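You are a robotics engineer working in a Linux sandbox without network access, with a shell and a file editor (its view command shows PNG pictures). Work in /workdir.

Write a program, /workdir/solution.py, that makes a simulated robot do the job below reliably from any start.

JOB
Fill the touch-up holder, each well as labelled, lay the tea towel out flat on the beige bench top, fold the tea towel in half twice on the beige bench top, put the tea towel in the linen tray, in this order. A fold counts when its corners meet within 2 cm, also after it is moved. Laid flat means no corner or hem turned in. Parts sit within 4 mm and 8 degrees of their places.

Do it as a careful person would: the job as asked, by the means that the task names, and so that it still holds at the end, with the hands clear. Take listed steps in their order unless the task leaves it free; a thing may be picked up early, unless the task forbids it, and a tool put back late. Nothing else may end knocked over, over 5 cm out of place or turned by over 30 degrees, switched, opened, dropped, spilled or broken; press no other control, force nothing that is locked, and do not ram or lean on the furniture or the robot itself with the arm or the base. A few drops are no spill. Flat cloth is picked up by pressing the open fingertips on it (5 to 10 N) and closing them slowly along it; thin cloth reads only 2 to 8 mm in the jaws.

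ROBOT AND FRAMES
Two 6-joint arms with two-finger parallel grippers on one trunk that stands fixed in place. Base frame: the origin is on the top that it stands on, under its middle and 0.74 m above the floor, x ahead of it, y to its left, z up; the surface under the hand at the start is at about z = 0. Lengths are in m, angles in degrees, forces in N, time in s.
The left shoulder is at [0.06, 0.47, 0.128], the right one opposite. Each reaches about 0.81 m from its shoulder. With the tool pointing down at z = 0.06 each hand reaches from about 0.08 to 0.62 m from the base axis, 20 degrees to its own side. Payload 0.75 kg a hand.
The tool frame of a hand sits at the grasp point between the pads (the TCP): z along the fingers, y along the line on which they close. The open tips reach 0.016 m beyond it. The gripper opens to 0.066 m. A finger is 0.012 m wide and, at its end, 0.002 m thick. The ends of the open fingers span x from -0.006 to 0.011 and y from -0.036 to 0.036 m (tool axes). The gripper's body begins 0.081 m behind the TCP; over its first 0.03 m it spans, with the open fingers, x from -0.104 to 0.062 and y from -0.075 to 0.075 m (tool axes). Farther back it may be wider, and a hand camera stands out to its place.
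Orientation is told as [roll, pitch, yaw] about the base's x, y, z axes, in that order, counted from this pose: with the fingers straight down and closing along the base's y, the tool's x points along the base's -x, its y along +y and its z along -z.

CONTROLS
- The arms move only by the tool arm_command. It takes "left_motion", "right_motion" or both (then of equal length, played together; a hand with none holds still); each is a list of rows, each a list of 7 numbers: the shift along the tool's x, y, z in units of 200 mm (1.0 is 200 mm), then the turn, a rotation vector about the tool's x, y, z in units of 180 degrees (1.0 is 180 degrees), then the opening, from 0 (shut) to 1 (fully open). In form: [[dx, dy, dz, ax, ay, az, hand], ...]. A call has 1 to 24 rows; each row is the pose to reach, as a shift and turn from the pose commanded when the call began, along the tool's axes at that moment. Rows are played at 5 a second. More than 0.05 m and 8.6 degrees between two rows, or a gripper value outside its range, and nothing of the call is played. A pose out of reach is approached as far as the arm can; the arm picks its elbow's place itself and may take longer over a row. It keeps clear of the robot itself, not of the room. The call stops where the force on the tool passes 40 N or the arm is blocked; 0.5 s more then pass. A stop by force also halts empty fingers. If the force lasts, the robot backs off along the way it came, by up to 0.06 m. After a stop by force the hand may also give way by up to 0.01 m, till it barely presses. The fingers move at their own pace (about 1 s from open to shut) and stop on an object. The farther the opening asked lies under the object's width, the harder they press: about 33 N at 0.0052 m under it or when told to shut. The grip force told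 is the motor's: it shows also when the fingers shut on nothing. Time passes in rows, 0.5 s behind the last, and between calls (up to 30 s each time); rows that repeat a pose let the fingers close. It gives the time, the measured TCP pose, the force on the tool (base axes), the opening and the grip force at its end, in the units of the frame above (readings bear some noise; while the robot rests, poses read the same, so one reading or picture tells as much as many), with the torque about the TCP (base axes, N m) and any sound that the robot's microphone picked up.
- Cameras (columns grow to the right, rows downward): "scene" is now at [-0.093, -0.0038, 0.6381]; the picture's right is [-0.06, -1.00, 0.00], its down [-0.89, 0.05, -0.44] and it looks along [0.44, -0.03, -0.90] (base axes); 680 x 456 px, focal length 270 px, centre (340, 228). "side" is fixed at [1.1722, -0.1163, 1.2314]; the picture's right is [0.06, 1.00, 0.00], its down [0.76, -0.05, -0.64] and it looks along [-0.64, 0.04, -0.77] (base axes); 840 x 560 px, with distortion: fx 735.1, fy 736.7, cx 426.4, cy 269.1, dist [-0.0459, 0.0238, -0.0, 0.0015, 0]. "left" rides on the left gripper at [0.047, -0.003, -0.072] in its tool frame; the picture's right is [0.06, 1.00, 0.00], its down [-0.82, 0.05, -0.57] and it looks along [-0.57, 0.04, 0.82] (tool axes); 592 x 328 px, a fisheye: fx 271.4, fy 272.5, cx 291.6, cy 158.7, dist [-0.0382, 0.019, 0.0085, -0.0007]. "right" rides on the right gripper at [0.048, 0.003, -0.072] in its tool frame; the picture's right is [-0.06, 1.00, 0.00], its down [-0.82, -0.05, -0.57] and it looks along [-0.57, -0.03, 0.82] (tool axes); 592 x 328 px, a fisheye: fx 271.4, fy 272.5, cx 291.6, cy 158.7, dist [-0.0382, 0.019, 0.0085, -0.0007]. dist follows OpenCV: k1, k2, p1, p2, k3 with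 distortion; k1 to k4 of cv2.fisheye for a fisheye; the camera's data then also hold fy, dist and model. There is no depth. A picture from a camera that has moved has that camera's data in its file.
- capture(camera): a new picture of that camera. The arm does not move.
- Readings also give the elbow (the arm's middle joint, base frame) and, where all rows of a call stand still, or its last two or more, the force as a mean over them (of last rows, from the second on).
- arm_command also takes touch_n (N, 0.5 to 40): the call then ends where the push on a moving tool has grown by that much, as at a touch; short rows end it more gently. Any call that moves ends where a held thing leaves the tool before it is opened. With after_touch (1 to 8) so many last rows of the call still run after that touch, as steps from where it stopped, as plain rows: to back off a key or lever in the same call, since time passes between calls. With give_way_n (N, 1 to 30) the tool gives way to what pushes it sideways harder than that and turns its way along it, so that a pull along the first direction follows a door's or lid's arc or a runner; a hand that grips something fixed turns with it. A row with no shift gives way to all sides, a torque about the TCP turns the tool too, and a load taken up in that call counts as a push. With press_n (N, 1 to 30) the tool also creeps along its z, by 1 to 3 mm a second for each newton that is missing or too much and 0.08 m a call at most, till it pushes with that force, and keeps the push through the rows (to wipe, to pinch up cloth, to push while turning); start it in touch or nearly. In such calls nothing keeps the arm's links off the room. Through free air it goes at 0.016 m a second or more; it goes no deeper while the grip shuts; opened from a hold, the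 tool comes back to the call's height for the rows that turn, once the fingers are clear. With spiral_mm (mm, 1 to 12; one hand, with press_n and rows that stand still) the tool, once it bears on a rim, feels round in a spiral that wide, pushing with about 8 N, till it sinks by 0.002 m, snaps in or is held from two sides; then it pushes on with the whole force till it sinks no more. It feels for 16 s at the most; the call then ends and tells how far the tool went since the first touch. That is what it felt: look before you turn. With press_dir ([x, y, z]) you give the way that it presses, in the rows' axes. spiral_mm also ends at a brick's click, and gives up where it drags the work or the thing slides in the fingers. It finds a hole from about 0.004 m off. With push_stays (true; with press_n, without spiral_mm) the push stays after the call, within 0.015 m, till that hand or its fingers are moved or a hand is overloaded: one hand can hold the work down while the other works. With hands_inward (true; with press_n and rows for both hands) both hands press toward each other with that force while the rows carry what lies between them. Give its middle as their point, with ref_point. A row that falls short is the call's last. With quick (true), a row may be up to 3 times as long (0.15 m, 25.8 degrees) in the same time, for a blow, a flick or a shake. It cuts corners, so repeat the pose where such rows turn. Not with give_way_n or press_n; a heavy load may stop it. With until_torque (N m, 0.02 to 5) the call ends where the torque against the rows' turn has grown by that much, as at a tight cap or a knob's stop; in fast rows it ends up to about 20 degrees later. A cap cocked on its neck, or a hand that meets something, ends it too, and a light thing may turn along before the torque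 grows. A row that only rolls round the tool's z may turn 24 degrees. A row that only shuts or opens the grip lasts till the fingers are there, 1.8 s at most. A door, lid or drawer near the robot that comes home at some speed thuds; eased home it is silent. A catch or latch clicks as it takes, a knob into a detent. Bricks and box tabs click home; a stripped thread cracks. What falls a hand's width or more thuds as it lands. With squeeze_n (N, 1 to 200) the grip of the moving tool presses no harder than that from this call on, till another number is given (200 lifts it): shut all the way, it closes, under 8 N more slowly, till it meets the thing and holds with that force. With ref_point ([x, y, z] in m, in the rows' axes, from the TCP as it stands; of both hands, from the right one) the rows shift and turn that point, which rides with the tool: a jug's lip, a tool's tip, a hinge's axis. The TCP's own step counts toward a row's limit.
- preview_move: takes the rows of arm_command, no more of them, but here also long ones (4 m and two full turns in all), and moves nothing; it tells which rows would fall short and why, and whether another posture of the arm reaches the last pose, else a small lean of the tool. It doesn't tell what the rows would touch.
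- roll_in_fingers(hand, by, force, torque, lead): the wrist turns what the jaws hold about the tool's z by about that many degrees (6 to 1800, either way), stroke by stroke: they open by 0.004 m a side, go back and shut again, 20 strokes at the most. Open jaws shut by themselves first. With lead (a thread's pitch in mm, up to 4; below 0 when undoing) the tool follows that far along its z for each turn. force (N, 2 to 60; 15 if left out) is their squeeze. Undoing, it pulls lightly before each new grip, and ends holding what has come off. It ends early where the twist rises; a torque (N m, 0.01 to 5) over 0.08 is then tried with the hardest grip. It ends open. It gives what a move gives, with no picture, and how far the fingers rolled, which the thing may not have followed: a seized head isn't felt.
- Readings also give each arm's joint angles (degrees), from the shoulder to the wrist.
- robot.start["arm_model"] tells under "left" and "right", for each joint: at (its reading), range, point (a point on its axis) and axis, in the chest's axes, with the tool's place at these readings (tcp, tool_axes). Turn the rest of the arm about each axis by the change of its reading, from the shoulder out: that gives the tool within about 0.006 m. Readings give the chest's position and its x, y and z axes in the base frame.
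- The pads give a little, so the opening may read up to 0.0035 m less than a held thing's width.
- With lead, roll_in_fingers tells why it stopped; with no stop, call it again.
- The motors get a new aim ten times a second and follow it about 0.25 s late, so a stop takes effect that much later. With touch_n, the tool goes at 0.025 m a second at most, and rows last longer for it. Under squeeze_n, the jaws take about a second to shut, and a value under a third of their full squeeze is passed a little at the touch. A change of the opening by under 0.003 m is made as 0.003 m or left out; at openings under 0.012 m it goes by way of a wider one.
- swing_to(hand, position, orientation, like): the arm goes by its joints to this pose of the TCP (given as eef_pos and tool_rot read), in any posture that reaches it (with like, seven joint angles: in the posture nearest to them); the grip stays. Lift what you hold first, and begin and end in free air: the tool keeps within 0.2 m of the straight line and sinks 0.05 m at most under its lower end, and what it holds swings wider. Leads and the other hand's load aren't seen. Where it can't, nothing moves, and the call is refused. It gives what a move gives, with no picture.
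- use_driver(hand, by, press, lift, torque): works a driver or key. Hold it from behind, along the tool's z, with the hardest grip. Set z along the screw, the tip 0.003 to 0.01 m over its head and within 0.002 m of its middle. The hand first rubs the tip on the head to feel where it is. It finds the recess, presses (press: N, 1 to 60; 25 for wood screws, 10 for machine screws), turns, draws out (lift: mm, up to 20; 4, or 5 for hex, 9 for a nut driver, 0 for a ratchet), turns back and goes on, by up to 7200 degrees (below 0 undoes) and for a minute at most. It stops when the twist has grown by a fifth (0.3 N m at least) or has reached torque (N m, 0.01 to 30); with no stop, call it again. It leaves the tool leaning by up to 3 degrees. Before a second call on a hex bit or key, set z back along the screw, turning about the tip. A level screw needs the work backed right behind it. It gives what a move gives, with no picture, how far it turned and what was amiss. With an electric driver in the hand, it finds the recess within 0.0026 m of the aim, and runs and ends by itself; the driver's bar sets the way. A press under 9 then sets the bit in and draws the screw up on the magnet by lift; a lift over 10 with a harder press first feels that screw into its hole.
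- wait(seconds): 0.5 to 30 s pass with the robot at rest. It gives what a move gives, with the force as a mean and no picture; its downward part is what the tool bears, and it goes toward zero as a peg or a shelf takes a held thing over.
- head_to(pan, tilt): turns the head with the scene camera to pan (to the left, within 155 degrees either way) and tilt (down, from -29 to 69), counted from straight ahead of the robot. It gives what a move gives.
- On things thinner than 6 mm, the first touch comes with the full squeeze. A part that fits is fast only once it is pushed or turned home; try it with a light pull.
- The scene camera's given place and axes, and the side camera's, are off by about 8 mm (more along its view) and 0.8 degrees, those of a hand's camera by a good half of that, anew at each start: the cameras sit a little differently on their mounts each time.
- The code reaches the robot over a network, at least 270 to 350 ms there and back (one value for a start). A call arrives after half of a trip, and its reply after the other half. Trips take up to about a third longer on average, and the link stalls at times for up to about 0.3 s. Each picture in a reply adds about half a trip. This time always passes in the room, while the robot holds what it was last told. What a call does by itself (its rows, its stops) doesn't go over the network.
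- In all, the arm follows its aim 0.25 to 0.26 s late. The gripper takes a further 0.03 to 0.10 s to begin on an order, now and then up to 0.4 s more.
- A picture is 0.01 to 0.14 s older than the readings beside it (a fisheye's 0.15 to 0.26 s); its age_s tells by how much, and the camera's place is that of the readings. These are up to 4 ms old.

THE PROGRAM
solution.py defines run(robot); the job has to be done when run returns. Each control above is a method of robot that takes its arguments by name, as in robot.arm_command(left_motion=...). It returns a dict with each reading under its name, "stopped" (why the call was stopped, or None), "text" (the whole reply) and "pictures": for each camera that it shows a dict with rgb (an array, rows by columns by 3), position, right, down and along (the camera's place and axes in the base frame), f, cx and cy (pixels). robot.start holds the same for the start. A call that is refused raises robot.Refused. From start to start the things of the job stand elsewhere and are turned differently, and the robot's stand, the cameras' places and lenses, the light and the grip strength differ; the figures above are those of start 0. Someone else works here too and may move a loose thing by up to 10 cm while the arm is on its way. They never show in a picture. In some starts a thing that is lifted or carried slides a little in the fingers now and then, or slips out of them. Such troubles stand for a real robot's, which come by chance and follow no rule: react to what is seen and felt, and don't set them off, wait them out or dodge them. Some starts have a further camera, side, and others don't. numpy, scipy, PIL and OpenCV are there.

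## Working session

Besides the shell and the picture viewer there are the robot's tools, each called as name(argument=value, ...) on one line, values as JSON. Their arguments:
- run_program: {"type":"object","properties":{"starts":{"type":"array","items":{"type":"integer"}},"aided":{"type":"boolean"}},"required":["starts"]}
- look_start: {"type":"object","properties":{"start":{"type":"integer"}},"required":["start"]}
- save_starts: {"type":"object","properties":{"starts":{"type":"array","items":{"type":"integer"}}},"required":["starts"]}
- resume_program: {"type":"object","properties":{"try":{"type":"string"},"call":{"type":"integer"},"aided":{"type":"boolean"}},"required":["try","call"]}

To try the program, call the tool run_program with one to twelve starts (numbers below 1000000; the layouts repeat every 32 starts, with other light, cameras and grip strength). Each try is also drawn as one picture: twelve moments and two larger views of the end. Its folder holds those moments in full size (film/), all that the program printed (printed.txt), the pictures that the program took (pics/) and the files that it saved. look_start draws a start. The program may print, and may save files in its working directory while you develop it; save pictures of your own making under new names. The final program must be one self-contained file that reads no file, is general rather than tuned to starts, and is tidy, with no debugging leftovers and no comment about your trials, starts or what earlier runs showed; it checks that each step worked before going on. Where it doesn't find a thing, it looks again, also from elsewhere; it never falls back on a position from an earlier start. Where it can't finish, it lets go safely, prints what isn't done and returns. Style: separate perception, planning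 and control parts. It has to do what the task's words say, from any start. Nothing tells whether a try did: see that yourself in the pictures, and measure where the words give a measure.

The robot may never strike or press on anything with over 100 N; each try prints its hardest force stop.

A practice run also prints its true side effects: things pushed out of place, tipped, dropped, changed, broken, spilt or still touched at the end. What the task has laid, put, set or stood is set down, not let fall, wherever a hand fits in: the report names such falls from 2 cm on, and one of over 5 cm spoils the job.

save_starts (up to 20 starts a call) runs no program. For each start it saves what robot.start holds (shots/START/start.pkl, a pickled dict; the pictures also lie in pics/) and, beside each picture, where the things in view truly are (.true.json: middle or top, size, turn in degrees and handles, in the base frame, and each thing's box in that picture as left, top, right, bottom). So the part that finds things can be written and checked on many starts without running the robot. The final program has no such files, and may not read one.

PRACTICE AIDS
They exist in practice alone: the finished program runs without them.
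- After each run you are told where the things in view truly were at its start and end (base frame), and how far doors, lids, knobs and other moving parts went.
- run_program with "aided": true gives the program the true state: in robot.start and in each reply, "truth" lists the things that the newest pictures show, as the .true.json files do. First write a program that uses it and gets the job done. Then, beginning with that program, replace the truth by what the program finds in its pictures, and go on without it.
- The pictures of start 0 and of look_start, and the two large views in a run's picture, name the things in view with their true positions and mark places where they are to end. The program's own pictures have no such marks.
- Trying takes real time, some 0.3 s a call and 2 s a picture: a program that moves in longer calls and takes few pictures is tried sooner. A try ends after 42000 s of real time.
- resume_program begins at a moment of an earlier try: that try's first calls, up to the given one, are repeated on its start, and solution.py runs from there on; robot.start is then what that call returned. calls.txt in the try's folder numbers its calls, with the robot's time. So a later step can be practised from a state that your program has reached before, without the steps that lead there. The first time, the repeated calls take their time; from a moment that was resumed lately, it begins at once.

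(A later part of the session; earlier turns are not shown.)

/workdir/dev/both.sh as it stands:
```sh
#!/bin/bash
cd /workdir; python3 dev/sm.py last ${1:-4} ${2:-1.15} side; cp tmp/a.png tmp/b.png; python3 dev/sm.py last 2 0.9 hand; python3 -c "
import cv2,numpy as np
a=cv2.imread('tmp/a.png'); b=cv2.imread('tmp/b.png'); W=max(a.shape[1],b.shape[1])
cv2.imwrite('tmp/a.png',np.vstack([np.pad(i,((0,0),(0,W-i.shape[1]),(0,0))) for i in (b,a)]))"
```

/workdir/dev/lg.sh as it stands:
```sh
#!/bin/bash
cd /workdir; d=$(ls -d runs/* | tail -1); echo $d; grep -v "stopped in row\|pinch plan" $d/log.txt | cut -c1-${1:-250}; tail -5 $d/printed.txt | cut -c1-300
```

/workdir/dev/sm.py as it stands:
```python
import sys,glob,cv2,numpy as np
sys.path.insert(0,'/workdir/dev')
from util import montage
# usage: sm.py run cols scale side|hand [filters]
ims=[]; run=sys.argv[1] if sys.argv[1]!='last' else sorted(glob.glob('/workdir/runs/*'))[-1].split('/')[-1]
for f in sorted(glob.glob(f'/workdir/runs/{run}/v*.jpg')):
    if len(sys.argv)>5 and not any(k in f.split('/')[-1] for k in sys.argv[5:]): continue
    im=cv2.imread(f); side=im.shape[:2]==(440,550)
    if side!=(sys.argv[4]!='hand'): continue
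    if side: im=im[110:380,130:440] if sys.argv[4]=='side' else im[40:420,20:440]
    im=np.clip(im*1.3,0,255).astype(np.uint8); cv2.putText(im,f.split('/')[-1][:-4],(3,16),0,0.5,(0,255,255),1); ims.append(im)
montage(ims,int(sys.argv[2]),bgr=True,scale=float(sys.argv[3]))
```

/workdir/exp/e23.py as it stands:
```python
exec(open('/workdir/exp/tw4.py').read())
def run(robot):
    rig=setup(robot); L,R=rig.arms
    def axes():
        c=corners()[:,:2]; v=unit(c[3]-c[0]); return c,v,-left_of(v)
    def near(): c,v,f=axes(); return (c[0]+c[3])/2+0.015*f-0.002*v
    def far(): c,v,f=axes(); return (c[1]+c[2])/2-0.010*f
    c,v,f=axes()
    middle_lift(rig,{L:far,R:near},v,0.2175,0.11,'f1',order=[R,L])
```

resume_program(try="runs/031_start0", call=371, aided=true)

```text
start 0: the program ran to its end; ended at 765 s after 46 calls; force stops 0; side effects: none; picture: runs/036_start0/film.png
truly, at the start (base frame, m): cleaner bottle middle [0.035, 0.133, 0.053], turned -175.0 degrees; swab tube middle [0.122, 0.154, 0.043], turned -133.0 degrees; cavity paint pot middle [0.221, 0.215, 0.03], turned 92.0 degrees; primer pot middle [0.304, 0.379, 0.03], turned -76.0 degrees; thinner bottle middle [0.389, 0.181, 0.04], turned 47.0 degrees; polish jar middle [0.181, 0.385, 0.028], turned 116.0 degrees; grease pot middle [0.268, 0.461, 0.028], turned -78.0 degrees; brush tube middle [0.024, 0.278, 0.043], turned 170.0 degrees; sanding paste pot middle [0.326, 0.313, 0.028], turned -26.0 degrees; tea towel middle [0.434, -0.061, 0.021], its own corners [[0.446, -0.108, 0.002], [0.314, -0.132, 0.01], [0.495, 0.01, 0.03], [0.559, -0.116, 0.001]], 22% lying open; beige bench top top [0.26, -0.02, 0.0], turned 90.0 degrees; tray top [0.41, -0.415, 0.004],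 turned 90.0 degrees; touch-up holder middle [0.475, 0.32, 0.016], turned 90.0 degrees; linen tray middle [0.41, -0.415, 0.015], turned 90.0 degrees
truly, at the end (base frame, m): cleaner bottle middle [0.403, 0.261, 0.059], turned -161.0 degrees; swab tube middle [0.402, 0.322, 0.049], turned -78.0 degrees; cavity paint pot middle [0.402, 0.383, 0.036], turned 136.0 degrees; primer pot middle [0.464, 0.262, 0.036], turned -83.0 degrees; thinner bottle middle [0.463, 0.321, 0.046], turned 38.0 degrees; polish jar middle [0.465, 0.382, 0.034], turned 139.0 degrees; grease pot middle [0.525, 0.261, 0.034], turned -100.0 degrees; brush tube middle [0.526, 0.321, 0.049], turned -106.0 degrees; sanding paste pot middle [0.526, 0.382, 0.034], turned -5.0 degrees; tea towel middle [0.305, 0.003, 0.004], its own corners [[0.112, -0.083, 0.001], [0.398, -0.087, 0.001], [0.497, -0.028, 0.001], [0.219, -0.065, 0.001]], 55% lying open; beige bench top top [0.26, -0.02, 0.0], turned 90.0 degrees; tray top [0.41, -0.415, 0.004], turned 90.0 degrees; touch-up holder middle [0.469, 0.322, 0.016], turned 90.0 degrees
```

```bash
cd /workdir && dev/lg.sh; dev/both.sh 3 1.4
```

```text
runs/036_start0
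[3 0]    plan right [ 0.1745 -0.0215] dev/lean/roll [  0.   0. -76.] room 0.062 apart 0.153
[3 0]    route room 0.065 apart 0.124
[10 705]    take right try 0 gap 0.053 -> 0.0133 0.0095 z0 1.8 at [2. 4. 2.]
[11 705]   after pinch corners [[-28, 40, 0], [-25, 1, 0], [6, 2, 0], [0, 5, 0]] sides [289. 423. 294. 397.] open 0.97 top 0.018
[11 705]    plan left [ 0.426  -0.0153] dev/lean/roll [ 0. 15. 53.] room 0.180 apart 0.028
[11 705]    route room 0.073 apart 0.048
[18 720]    take left try 0 gap 0.053 -> 0.0 0.0 z0 0.1 at [ 4. -4. -1.]
[18 720]    plan left [ 0.426  -0.0153] dev/lean/roll [ 0. 15. 53.] room 0.179 apart 0.028
[18 720]    route room 0.184 apart 0.048
[24 736]    take left try 1 gap 0.061 -> 0.01 0.0024 z0 -0.1 at [ 4. -5. -1.]
[25 736]   after pinch corners [[-34, 41, 0], [-32, 2, 0], [40, -65, 0], [44, 1, 0]] sides [288. 362. 292. 399.] open 0.89 top 0.024
[27 736]    pair route apart, room [0.0405 0.067 ]
[29 742]   lifted corners [[111, -95, 49], [384, -151, 3], [490, -75, 69], [213, -24, 10]] sides [282. 146. 288. 130.] open 0.17 top 0.235
[33 748]    pull [0.258 0.261 0.264 0.269] [3.2 5.8 8.6 9.9]
[34 748] f1hang [[0.124, -0.075, 0.049], [0.403, -0.098, 0.001], [0.501, -0.079, 0.097], [0.224, -0.049, 0.016]] open 0.12 top 0.248 sides [0.284 0.138 0.29  0.108] diag [0.38  0.186]
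[34 748] f1hang pairs [(0, 1, [-0.279, 0.023, 0.048], 0.284), (3, 2, [-0.277, 0.03, -0.081], 0.29), (0, 3, [-0.1, -0.026, 0.033], 0.108), (1, 2, [-0.098, -0.019, -0.096], 0.138)]
[34 748]    pair route apart, room [0.0557 0.059 ]
[36 754] f1down [[0.112, -0.084, 0.001], [0.398, -0.087, 0.001], [0.497, -0.028, 0.001], [0.219, -0.066, 0.001]] open 0.54 top 0.026 sides [0.286 0.115 0.281 0.109] diag [0.389 0.18 ]
[43 762]    SHORT right hand out of reach, approached as far as the arm can row 1 (row 1: the arm is stretched; short by 0.019 m and 0.0 degrees)
[46 764] f1 [[0.112, -0.083, 0.001], [0.398, -0.087, 0.001], [0.497, -0.028, 0.001], [0.219, -0.065, 0.001]] open 0.55 top 0.03 sides [0.286 0.115 0.28  0.109] diag [0.389 0.18 ]
[46 764] f1 pairs [(0, 1, [-0.286, 0.004, 0.0], 0.286), (3, 2, [-0.278, -0.037, 0.0], 0.28), (0, 3, [-0.107, -0.018, 0.0], 0.109), (1, 2, [-0.099, -0.059, 0.0], 0.115)]
```

```bash
cd /workdir && ls && ls src exp dev && wc -l src/*.py exp/tw4.py exp/e23.py && ls runs | tail -10
```

```text
build.py
dev
exp
pics
runs
shots
solution.py
src
start0
tmp
dev:
__pycache__
base.py
both.sh
cam.py
lg.sh
mv.py
sm.py
sn.py
sol.py
t10.py
t11.py
t12.py
t13.py
t14.py
t15.py
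t16.py
t17.py
t18.py
t19.py
t20.py
t21.py
t7.py
t8.py
t9.py
util.py

exp:
common.py
e1.py
e10.py
e11.py
e12.py
e13.py
e14.py
e15.py
e16.py
e17.py
e18.py
e19.py
e2.py
e20.py
e21.py
e22.py
e23.py
e3.py
e4.py
e5.py
e6.py
e7.py
e8.py
e9.py
resume.py
tw.py
tw2.py
tw3.py
tw4.py

src:
00_head.py
10_geometry.py
20_see_base.py
21_see_holder.py
22_see_containers.py
30_plan.py
40_control.py
50_setup.py
51_fill.py
   31 src/00_head.py
  234 src/10_geometry.py
  228 src/20_see_base.py
  153 src/21_see_holder.py
  233 src/22_see_containers.py
  197 src/30_plan.py
  176 src/40_control.py
   90 src/50_setup.py
  319 src/51_fill.py
  138 exp/tw4.py
    9 exp/e23.py
 1808 total
027_start0
028_start0
029_start0
030_start0
031_start0
032_start0
033_start0
034_start0
035_start0
036_start0
```

View /workdir/tmp/a.png

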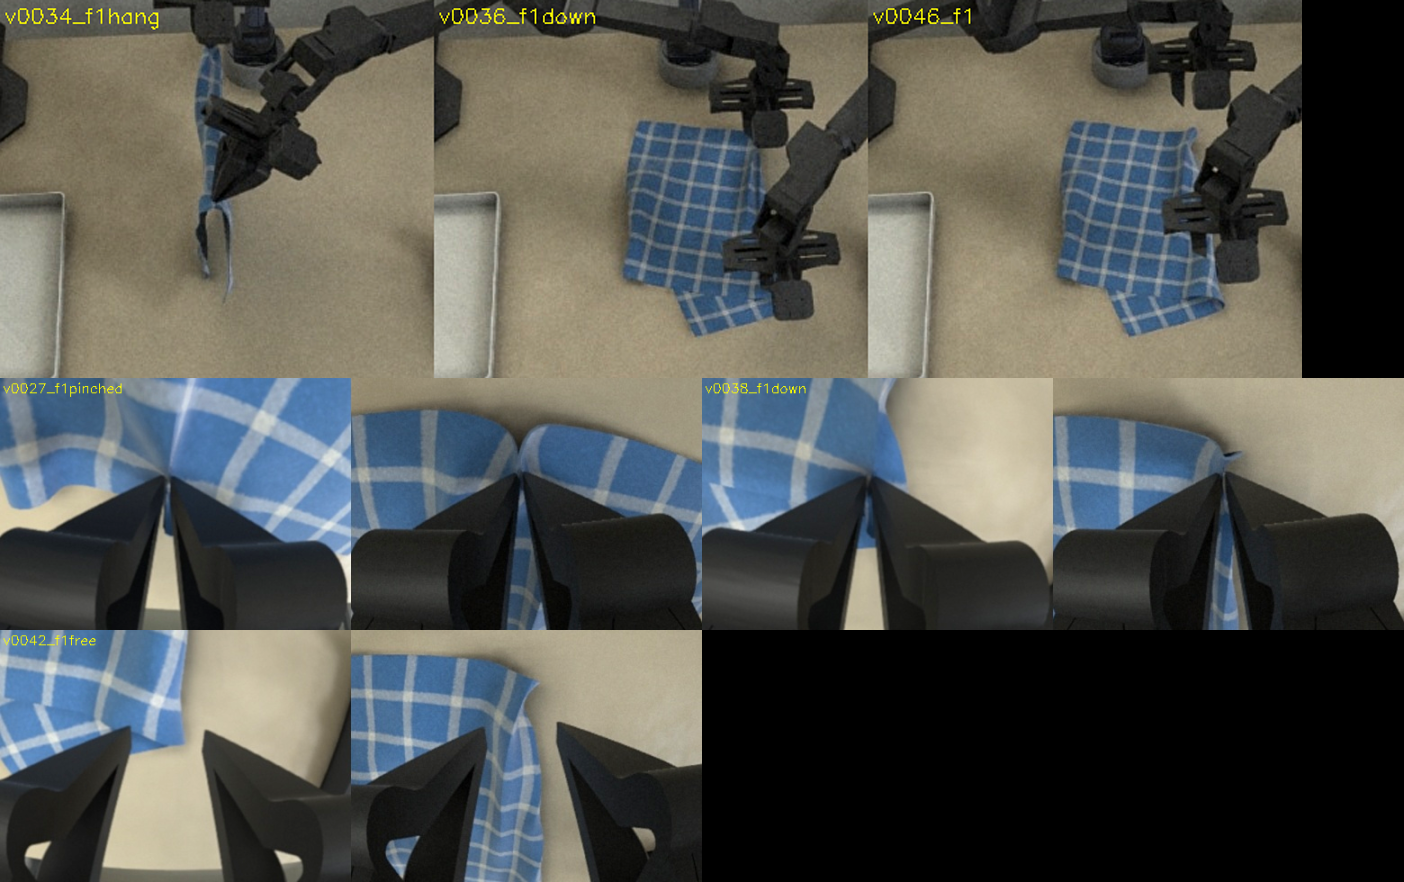

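```bash
cd /workdir && cat src/00_head.py src/10_geometry.py src/20_see_base.py
```

```text
"""Fill the touch-up holder, lay the tea towel flat, fold it twice and put it in the linen tray.

The file has five parts: geometry, perception, planning, control and the job itself.
Lengths are in metres and angles in radians unless a name or a call says degrees.
"""
import copy
import functools
import itertools
from collections import namedtuple

import cv2
import numpy as np
from scipy import ndimage
from scipy.optimize import least_squares
from scipy.spatial.transform import Rotation
import os, pickle, sys, time  # dev
np.set_printoptions(suppress=True, precision=4, linewidth=200)  # dev
DEV = dict(n=0, t=0.0, f=None, calls=0, robot=None)  # dev
def log(*a):  # dev
    if DEV['f'] is None: DEV['f'] = open('log.txt', 'a') if DEV['robot'] else sys.stdout  # dev
    print('[%d %.0f]' % (DEV['calls'], DEV['t']), *a, file=DEV['f'], flush=True)  # dev
def dump(name, obj):  # dev
    if DEV['robot']: pickle.dump(obj, open('d%04d_%s.pkl' % (DEV['calls'], name), 'wb'))  # dev
def show(name, rgb):  # dev
    if DEV['robot']: cv2.imwrite('v%04d_%s.jpg' % (DEV['calls'], name), np.ascontiguousarray(rgb[..., ::-1]))  # dev
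def show_edges(name, view):  # dev
    im = np.where(view.blocked[..., None] > 0, view.rgb // 2 + np.uint8([40, 0, 0]), view.rgb).astype(np.uint8)  # dev
    im = cv2.resize(im, None, fx=2, fy=2, interpolation=cv2.INTER_CUBIC)  # dev
    for (u, v), ok in zip(*DEV['edges']): cv2.circle(im, (int((u * 2 + .5) * 8), int((v * 2 + .5) * 8)), 8, (0, 255, 0) if ok else (255, 0, 0), -1, shift=3)  # dev
    show(name, im); return im  # dev
def view_state(v): return {k: (tuple(x) if isinstance(x, Pose) else x) for k, x in vars(v).items() if k != 'colour'}  # dev


# ======================================================================================
# Geometry: poses, the arms' kinematics and the cameras
# ======================================================================================

UP = np.array([0.0, 0.0, 1.0])
FINGERS_DOWN = np.diag([-1.0, 1.0, -1.0])
FULL_GAP = 0.066
TIP_LENGTH = 0.016
FINGERTIP = np.array([0.004, 0.0, TIP_LENGTH])

Pose = namedtuple("Pose", "p R")


def unit(v):
    v = np.asarray(v, float)
    return v / np.maximum(np.linalg.norm(v, axis=-1, keepdims=True), 1e-12)


def length(v):
    return np.linalg.norm(v, axis=-1)


def at(xy, z):
    """Points at height z over the given places."""
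    xy = np.asarray(xy, float)[..., :2]
    return np.concatenate([xy, np.broadcast_to(z, xy.shape[:-1])[..., None]], axis=-1)


def heading(v):
    return np.arctan2(v[1], v[0])


def direction(angle):
    return np.stack([np.cos(angle), np.sin(angle)], axis=-1)


def left_of(v):
    return np.stack([-v[..., 1], v[..., 0]], axis=-1)


def wrap(angle, period=2 * np.pi):
    return (angle + period / 2) % period - period / 2


def turn(vector):
    return Rotation.from_rotvec(vector).as_matrix()


def turn_between(a, b):
    """The rotation vector, in base axes, that takes orientation a to orientation b."""
    return Rotation.from_matrix(b @ a.T).as_rotvec()


def about_y(a):
    c, s = np.cos(a), np.sin(a)
    return np.array([[c, 0, s], [0, 1, 0], [-s, 0, c]])


def about_z(a):
    c, s = np.cos(a), np.sin(a)
    return np.array([[c, -s, 0], [s, c, 0], [0, 0, 1]])


def pointing_down(yaw, lean=0.0, lean_heading=None):
    """A tool orientation: fingers down, then leant so that they point toward lean_heading."""
    toward = yaw if lean_heading is None else lean_heading
    axis = np.array([np.sin(toward), -np.cos(toward), 0.0])
    return turn(axis * lean) @ about_z(yaw) @ FINGERS_DOWN


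def blend(a, b, t):
    return Pose(a.p + t * (b.p - a.p), turn(t * turn_between(a.R, b.R)) @ a.R)


def compose(a, b):
    return Pose(a.p + a.R @ b.p, a.R @ b.R)


def relative(a, b):
    """Pose b as seen from pose a."""
    return Pose(a.R.T @ (b.p - a.p), a.R.T @ b.R)


def nudged(pose, shift_and_turn):
    return Pose(pose.p + shift_and_turn[:3], turn(shift_and_turn[3:]) @ pose.R)


def pivoted(pose, pivot, shift_and_turn):
    """A pose turned about a pivot, and shifted."""
    R = turn(shift_and_turn[3:])
    return Pose(pivot + shift_and_turn[:3] + R @ (pose.p - pivot), R @ pose.R)


def flat_pose(xy, yaw=0.0, z=0.0):
    return Pose(at(xy, z), about_z(yaw))


def placed(pose, points):
    return pose.p + np.asarray(points) @ pose.R.T


class Kinematics:
    """One arm's joints, and the fixed errors between its readings and its true pose."""

    UPPER_ARM = np.array([0.06, 0.0, 0.30])
    FOREARM = 0.30
    HAND = 0.20
    LIMITS = np.radians([[-175, 175], [-104, 70], [2, 178], [-175, 175], [-105, 126], [-175, 175]])

    def __init__(self, side):
        self.mirror = 1.0 if side == "right" else -1.0
        self.shoulder = np.array([0.06, -0.47 * self.mirror, 0.128])
        self.joint_errors = np.zeros(6)

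    def from_readings(self, degrees):
        m = self.mirror
        return np.radians(np.delete(degrees, 2)) * [m, 1, 1, m, 1, m]

    def links(self, q):
        """The elbow, the wrist and the tool pose."""
        waist = about_z(q[0])
        elbow = self.shoulder + waist @ about_y(q[1]) @ self.UPPER_ARM
        forearm = waist @ about_y(q[1] + q[2])
        wrist = elbow + self.FOREARM * forearm[:, 2]
        R = forearm @ about_z(q[3]) @ about_y(q[4]) @ about_z(q[5])
        return elbow, wrist, Pose(wrist + self.HAND * R[:, 2], R)

    def forward(self, q):
        return self.links(q)[2]

    def inverse(self, pose):
        """The elbow-up joints for a pose; a pose beyond reach gives the stretched arm."""
        d = pose.p - self.HAND * pose.R[:, 2] - self.shoulder
        upper, fore, span = length(self.UPPER_ARM), self.FOREARM, length(d)
        crank = np.arctan2(self.UPPER_ARM[0], self.UPPER_ARM[2])
        inner = np.arccos(np.clip((upper ** 2 + span ** 2 - fore ** 2) / (2 * upper * span), -1, 1))
        bend = np.arccos(np.clip((span ** 2 - upper ** 2 - fore ** 2) / (2 * upper * fore), -1, 1))
        q = np.zeros(6)
        q[:3] = heading(d), np.arctan2(length(d[:2]), d[2]) - inner - crank, bend + crank
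        w = (about_z(q[0]) @ about_y(q[1] + q[2])).T @ pose.R
        q[3:] = np.arctan2(w[1, 2], w[0, 2]), np.arccos(np.clip(w[2, 2], -1, 1)), np.arctan2(w[2, 1], -w[2, 0])
        return q

    def margin(self, pose):
        """How far the pose keeps the joints from their limits and from stretched postures."""
        q = self.inverse(pose)
        low, high = self.LIMITS.T
        stretched = q[2] - np.radians(26)
        straight_wrist = q[4] - np.radians(15)
        rolled = np.radians(100) - abs(q[3])
        return min((q - low).min(), (high - q).min(), stretched, straight_wrist, rolled)

    def shifted(self, pose, q, errors):
        a, b = self.forward(q), self.forward(q + errors)
        return Pose(pose.p + b.p - a.p, b.R @ a.R.T @ pose.R)

    def true_pose(self, read, q):
        return self.shifted(read, q, self.joint_errors)

    def read_pose(self, true):
        """The reading that the arm shows when the tool truly is at this pose."""
        return self.shifted(true, self.inverse(true), -self.joint_errors)

    def azimuth(self, point):
        return heading(np.asarray(point)[:2] - self.shoulder[:2])


class View:
    """A picture with the lens and the pose of the camera that took it."""

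    def __init__(self, picture):
        self.rgb = np.asarray(picture["rgb"])
        u, _, v = np.linalg.svd(np.array([picture["right"], picture["down"], picture["along"]], float).T)
        self.given = self.pose = Pose(np.array(picture["position"], float), u @ v)
        self.focal = np.array([picture["f"], picture.get("fy", picture["f"])], float)
        self.centre = np.array([picture["cx"], picture["cy"]], float)
        self.fisheye = np.array(picture["dist"], float) if picture.get("model") == "fisheye" else None
        self.blocked = np.zeros(self.rgb.shape[:2], np.uint8)
        if self.fisheye is not None:
            rows, cols = np.indices(self.blocked.shape)
            self.blocked[np.hypot(cols - self.centre[0], rows - self.centre[1]) > 0.48 * self.rgb.shape[1]] = 1

    def _bend(self, angle):
        return 1 + np.polyval(np.append(self.fisheye[::-1], 0.0), angle ** 2)

    def pixels(self, local):
        if self.fisheye is None:
            return local[..., :2] / np.maximum(local[..., 2:], 1e-3) * self.focal + self.centre
        radius = np.maximum(length(local[..., :2]), 1e-9)
        angle = np.minimum(np.arctan2(radius, local[..., 2]), 1.5)
        return local[..., :2] * (angle * self._bend(angle) / radius)[..., None] * self.focal + self.centre

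    def project(self, points):
        return self.pixels((np.asarray(points, float) - self.pose.p) @ self.pose.R)

    def local_rays(self, uv):
        m = (np.asarray(uv, float) - self.centre) / self.focal
        if self.fisheye is None:
            return unit(at(m, 1.0))
        angle = bent = np.maximum(length(m), 1e-9)
        for _ in range(8):
            angle = bent / self._bend(angle)
        return at(m * (np.sin(angle) / bent)[..., None], np.cos(angle))

    def rays(self, uv):
        return self.local_rays(uv) @ self.pose.R.T

    def on_level(self, uv, z):
        """Where the rays through these pixels meet the level plane at height z."""
        rays = self.rays(uv)
        return self.pose.p + rays * ((z - self.pose.p[2]) / np.minimum(rays[..., 2], -1e-3))[..., None]

    def sample(self, image, uv, outside=0.0):
        """Values of an image of this view's size at pixel positions of any shape."""
        uv = np.asarray(uv, np.float32)
        flat = uv.reshape(-1, 2)
        grid = np.resize(flat, (len(flat) // 1024 + 1, 1024, 2))
        values = cv2.remap(image, grid, None, cv2.INTER_LINEAR, borderValue=(outside,) * 4)
        return values.reshape((-1,) + image.shape[2:])[:len(flat)].reshape(uv.shape[:-1] + image.shape[2:])

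    def sees(self, uv):
        return self.sample(self.blocked.astype(np.float32), uv, outside=1.0) < 0.01

    def outline_of(self, points):
        """A mask of the convex body that these points span."""
        mask = np.zeros_like(self.blocked)
        points = np.asarray(points, float).reshape(-1, 3)
        points = points[(points - self.pose.p) @ self.pose.R[:, 2] > 0.005]
        if len(points) > 2:
            hull = cv2.convexHull(np.round(np.clip(self.project(points), -2000, 2000) * 8).astype(np.int32))
            cv2.fillConvexPoly(mask, hull, 1, shift=3)
        return mask


# ======================================================================================
# Perception: colours, edges and the robot's own body
# ======================================================================================

BENCH_COLOUR = np.array([170.0, 150.0, 112.0], np.float32)
POST_RADIUS = 0.035
FOOT_RADIUS = 0.11


def ring(radius, z, count=16):
    return at(radius * direction(np.arange(count) * 2 * np.pi / count), z)


def box(x, y, z):
    return np.array(list(itertools.product(x, y, z)), float)


def finger_parts(gap):
    """Convex parts of the two fingers, as points in the tool frame."""
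    sections = [(0.016, -0.003, 0.010, 0.003), (-0.025, -0.016, 0.017, 0.021),
                (-0.045, -0.021, 0.024, 0.040), (-0.081, -0.026, 0.028, 0.044)]
    parts = []
    for side in (-1, 1):
        cuts = [box((x0, x1), (side * gap / 2, side * (gap / 2 + thick)), (z,)) for z, x0, x1, thick in sections]
        parts += [np.vstack(pair) for pair in zip(cuts, cuts[1:])]
    return parts


def hand_parts():
    """Convex parts of the hand behind the fingers: its body, its camera and the wrist."""
    return [box((-0.104, 0.062), (-0.03, 0.03), (-0.081, -0.135)),
            box((-0.035, 0.035), (-0.078, 0.078), (-0.081, -0.135)),
            box((0.030, 0.070), (-0.022, 0.022), (-0.062, -0.10)),
            box((-0.04, 0.04), (-0.04, 0.04), (-0.135, -0.23))]


def arm_parts(kinematics, joints, gap):
    """Convex parts of an arm from its shoulder outward, in the base frame."""
    elbow, wrist, tool = kinematics.links(joints)
    ball = np.vstack([ring(1.0, 0.0, 8), ring(0.7, 0.7, 8), ring(0.7, -0.7, 8), [UP, -UP]])
    links = [np.vstack([kinematics.shoulder + 0.05 * ball, elbow + 0.055 * ball]),
             np.vstack([elbow + 0.05 * ball, wrist + 0.045 * ball])]
    return links + [placed(tool, part) for part in hand_parts() + finger_parts(gap)]


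def foot_parts(kinematics):
    foot = at(kinematics.shoulder, 0.0)
    return [foot + ring(FOOT_RADIUS, 0.01), foot + np.vstack([ring(0.075, 0.0), ring(0.07, 0.16)])]


def block(view, parts, margin=2):
    """Marks these convex bodies, grown by a margin in pixels, as hiding what lies behind."""
    mask = np.zeros_like(view.blocked)
    for part in parts:
        mask |= view.outline_of(part)
    view.blocked |= cv2.dilate(mask, np.ones((2 * margin + 1,) * 2, np.uint8))


def bench_colour_in(view):
    """The bench top's colour in this picture, or None where too little of it shows."""
    rows, cols = np.mgrid[:view.rgb.shape[0]:4, :view.rgb.shape[1]:4]
    spot = view.on_level(np.stack([cols, rows], -1), 0.0)
    colour = view.rgb[rows, cols].astype(np.float32)
    r, g, b = np.moveaxis(colour, -1, 0)
    on_bench = (spot[..., 0] > -0.03) & (spot[..., 0] < 0.55) & (np.abs(spot[..., 1] + 0.05) < 0.55)
    beige = (g > 0.8 * r) & (g < 1.02 * r) & (b > 0.5 * r) & (b < 0.9 * g) & (r > 70)
    good = on_bench & beige & (view.blocked[rows, cols] == 0)
    if good.sum() < 150:
        return None
    lit = colour[good][r[good] >= np.percentile(r[good], 30)]
    return np.median(lit, axis=0)


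def balance(view, bench):
    """Gives the view its colours as they would be if the bench had its standard colour."""
    view.colour = cv2.GaussianBlur(view.rgb.astype(np.float32), (0, 0), 0.6) * (BENCH_COLOUR / bench)


def chromaticity(colour):
    colour = np.asarray(colour, np.float32) + 4.0
    return colour / colour.sum(axis=-1, keepdims=True)


def likeness(colours, colour, hue_tolerance, darkest=0.55, brightest=1.35):
    """From 0 to 1, how well pixels fit a colour under more or less light."""
    hue = length(chromaticity(colours) - chromaticity(colour)) / hue_tolerance
    light = np.log((colours.sum(axis=-1) + 1) / np.sum(colour))
    off = (light - np.clip(light, np.log(darkest), np.log(brightest))) / 0.12
    return np.exp(-0.5 * (hue ** 2 + off ** 2) ** 2).astype(np.float32)


class Chart:
    """A grid on a level plane, onto which pictures are drawn as seen from straight above."""

    def __init__(self, low, high, cell):
        self.low, self.cell = np.asarray(low, float)[:2], cell
        self.shape = tuple(np.round((np.asarray(high)[:2] - self.low) / cell).astype(int) + 1)
        self.places = self.low + cell * np.stack(np.indices(self.shape), axis=-1)

    @classmethod
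    def around(cls, centre, reach, cell):
        reach = cell * np.ceil(reach / cell)
        return cls(np.asarray(centre)[:2] - reach, np.asarray(centre)[:2] + reach, cell)

    def draw(self, view, image, z):
        """The image on this grid at height z, and where the view sees the grid."""
        uv = view.project(at(self.places, z))
        return view.sample(image, uv), view.sees(uv)

    def read(self, grid, xy, order=1):
        index = np.moveaxis((np.asarray(xy)[..., :2] - self.low) / self.cell, -1, 0)
        flat = ndimage.map_coordinates(grid.astype(np.float32), index.reshape(2, -1), order=order)
        return flat.reshape(index.shape[1:])


def blue_tint(colours):
    """How blue pixels are, and how far that blue tends from cyan (0) to violet (1)."""
    r, g, b = np.moveaxis(chromaticity(colours), -1, 0)
    return b - r, (b - g) / np.maximum(b - r, 0.02)


def largest_patch(mask):
    labels, count = ndimage.label(mask)
    if count == 0:
        return np.zeros(mask.shape, bool)
    return labels == np.bincount(labels[labels > 0]).argmax()


def find_bench(view):
    """The bench top's far edge (x) and its left edge (y), from the head camera."""
    def edge(low, high, axis):
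        chart = Chart(low, high, 0.004)
        steps = []
        for slant in np.radians(np.arange(-3, 3.1, 0.5)):
            middle = chart.places.mean(axis=(0, 1))
            uv = view.project(at(middle + (chart.places - middle) @ about_z(slant)[:2, :2], 0.0))
            colours, seen = np.moveaxis(view.sample(view.colour, uv), axis, 0), np.moveaxis(view.sees(uv), axis, 0)
            beige = likeness(colours[:-4], BENCH_COLOUR, 0.03, 0.55, 1.6) * seen[:-4] * seen[4:]
            step = np.minimum(length(colours[4:] - colours[:-4]), 18.0)
            steps.append((step * beige).mean(axis=1))
        steps = ndimage.uniform_filter1d(np.max(steps, axis=0), 3)
        peaks = (steps == ndimage.maximum_filter1d(steps, 9)) & (steps > 0.75 * steps.max())
        return low[axis] + chart.cell * (peaks.argmax() + 2)

    far = edge((0.40, -0.55), (0.80, 0.55), 0)
    return np.array([far, edge((far - 0.35, 0.48), (far - 0.02, 0.85), 1)])


def find_edges(view, image, uv, normals, reach):
    """Along each normal, the place within reach (pixels) where the image rises most, and that rise."""
    steps = np.linspace(-1, 1, 33) * (np.broadcast_to(reach, len(uv))[:, None] + 1.5)
    lines = uv[:, None] + steps[..., None] * normals[:, None]
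    across = left_of(normals)[:, None]

    def strip(shift):
        return sum(view.sample(image, lines + shift * normals[:, None] + k * across) for k in (-1, 0, 1)) / 3

    rise = strip(1.0) - strip(-1.0)
    if rise.ndim == 3:
        rise = length(rise)
    best = rise[:, 1:-1].argmax(axis=1) + 1
    rows = np.arange(len(uv))
    before, peak, after = rise[rows, best - 1], rise[rows, best], rise[rows, best + 1]
    fraction = np.clip(0.5 * (before - after) / np.minimum(before - 2 * peak + after, -1e-6), -1, 1)
    found = lines[rows, best] + (fraction * (steps[:, 1] - steps[:, 0]))[:, None] * normals
    usable = view.sees(found - 2 * normals) & view.sees(found + 2 * normals) & (peak >= np.maximum(before, after))
    return found, np.where(usable, peak, 0.0)


def fit_edges(view, image, model, spread, reaches, least_rise):
    """Fits a model's edges to a picture.

    model(x) gives pixel positions and the unit normals along which the image rises; spread is how far
    each parameter is expected to be from zero. Returns x and, for each edge point, whether it fits.
    """
    spread = np.asarray(spread, float)
    x = np.zeros(len(spread))
    for reach in reaches:
        uv, normals = model(x)
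        found, rise = find_edges(view, image, uv, normals, reach)
        weight = np.clip(rise / least_rise - 1, 0, 1)
        slopes = np.stack([((model(x + 0.01 * step)[0] - uv) * normals).sum(1) / 0.01
                           for step in np.diag(spread)], axis=1)
        miss = ((found - uv) * normals).sum(1)
        move, scale = np.zeros(len(x)), max(0.5, 0.3 * reach)
        for _ in range(8):
            w = 0.3 * weight / (scale ** 2 + (miss - slopes @ move) ** 2)
            move = np.linalg.solve(slopes.T @ (slopes * w[:, None]) + np.eye(len(x)),
                                   slopes.T @ (w * miss) - x / spread)
        x = x + move * spread
    return x, (weight > 0) & (np.abs(miss - slopes @ move) < 1.2)


def fingertip_edges(gap):
    """Points on the fingertips' outlines in the tool frame, and for each a point just further on."""
    points, onward = [], []
    for side in (-1, 1):
        def corner(x, thick, z):
            return np.array([x, side * (gap / 2 + thick), z])
        for a, b, count in ((corner(0.009, 0, 0.016), corner(-0.001, 0, 0.016), 6),
                            (corner(0.015, 0.0147, -0.015), corner(0.009, 0.0009, 0.016), 14),
                            (corner(-0.001, 0, 0.016), corner(-0.0147, 0.0034, -0.025), 14)):
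            line = a + np.linspace(0.15, 0.85, count)[:, None] * (b - a)
            points.append(line)
            onward.append(line - side * 0.001 * unit(b - a))
    return np.vstack(points), np.vstack(onward)


def find_camera_mount(view, given_mount, gap):
    """A hand camera's true pose in the tool frame, from where the open fingertips show; None if they do not."""
    points, onward = fingertip_edges(gap)
    shade = np.log(cv2.GaussianBlur(view.rgb.astype(np.float32).mean(axis=2), (0, 0), 0.8) + 10)

    def edges(error):
        mount = nudged(given_mount, error)
        uv, ahead = (view.pixels((p - mount.p) @ mount.R) for p in (points, onward))
        return uv, -left_of(unit(ahead - uv))

    shifts = box(*[np.arange(-0.014, 0.0141, 0.001)] * 3)
    uv = view.pixels((points - given_mount.p - shifts[:, None]) @ given_mount.R)
    normals = edges(np.zeros(6))[1]
    rise = view.sample(shade, uv + 3 * normals) - view.sample(shade, uv - 3 * normals)
    rough = np.append(shifts[np.clip(rise, -0.5, 0.5).mean(axis=1).argmax()], np.zeros(3))
    light = np.exp(shade)
    fine, fits = fit_edges(view, light, lambda x: edges(rough + x), [0.004] * 3 + [0.003] * 3, (4, 3, 2), 6.0)
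    return nudged(given_mount, rough + fine) if fits.mean() > 0.6 else None
```

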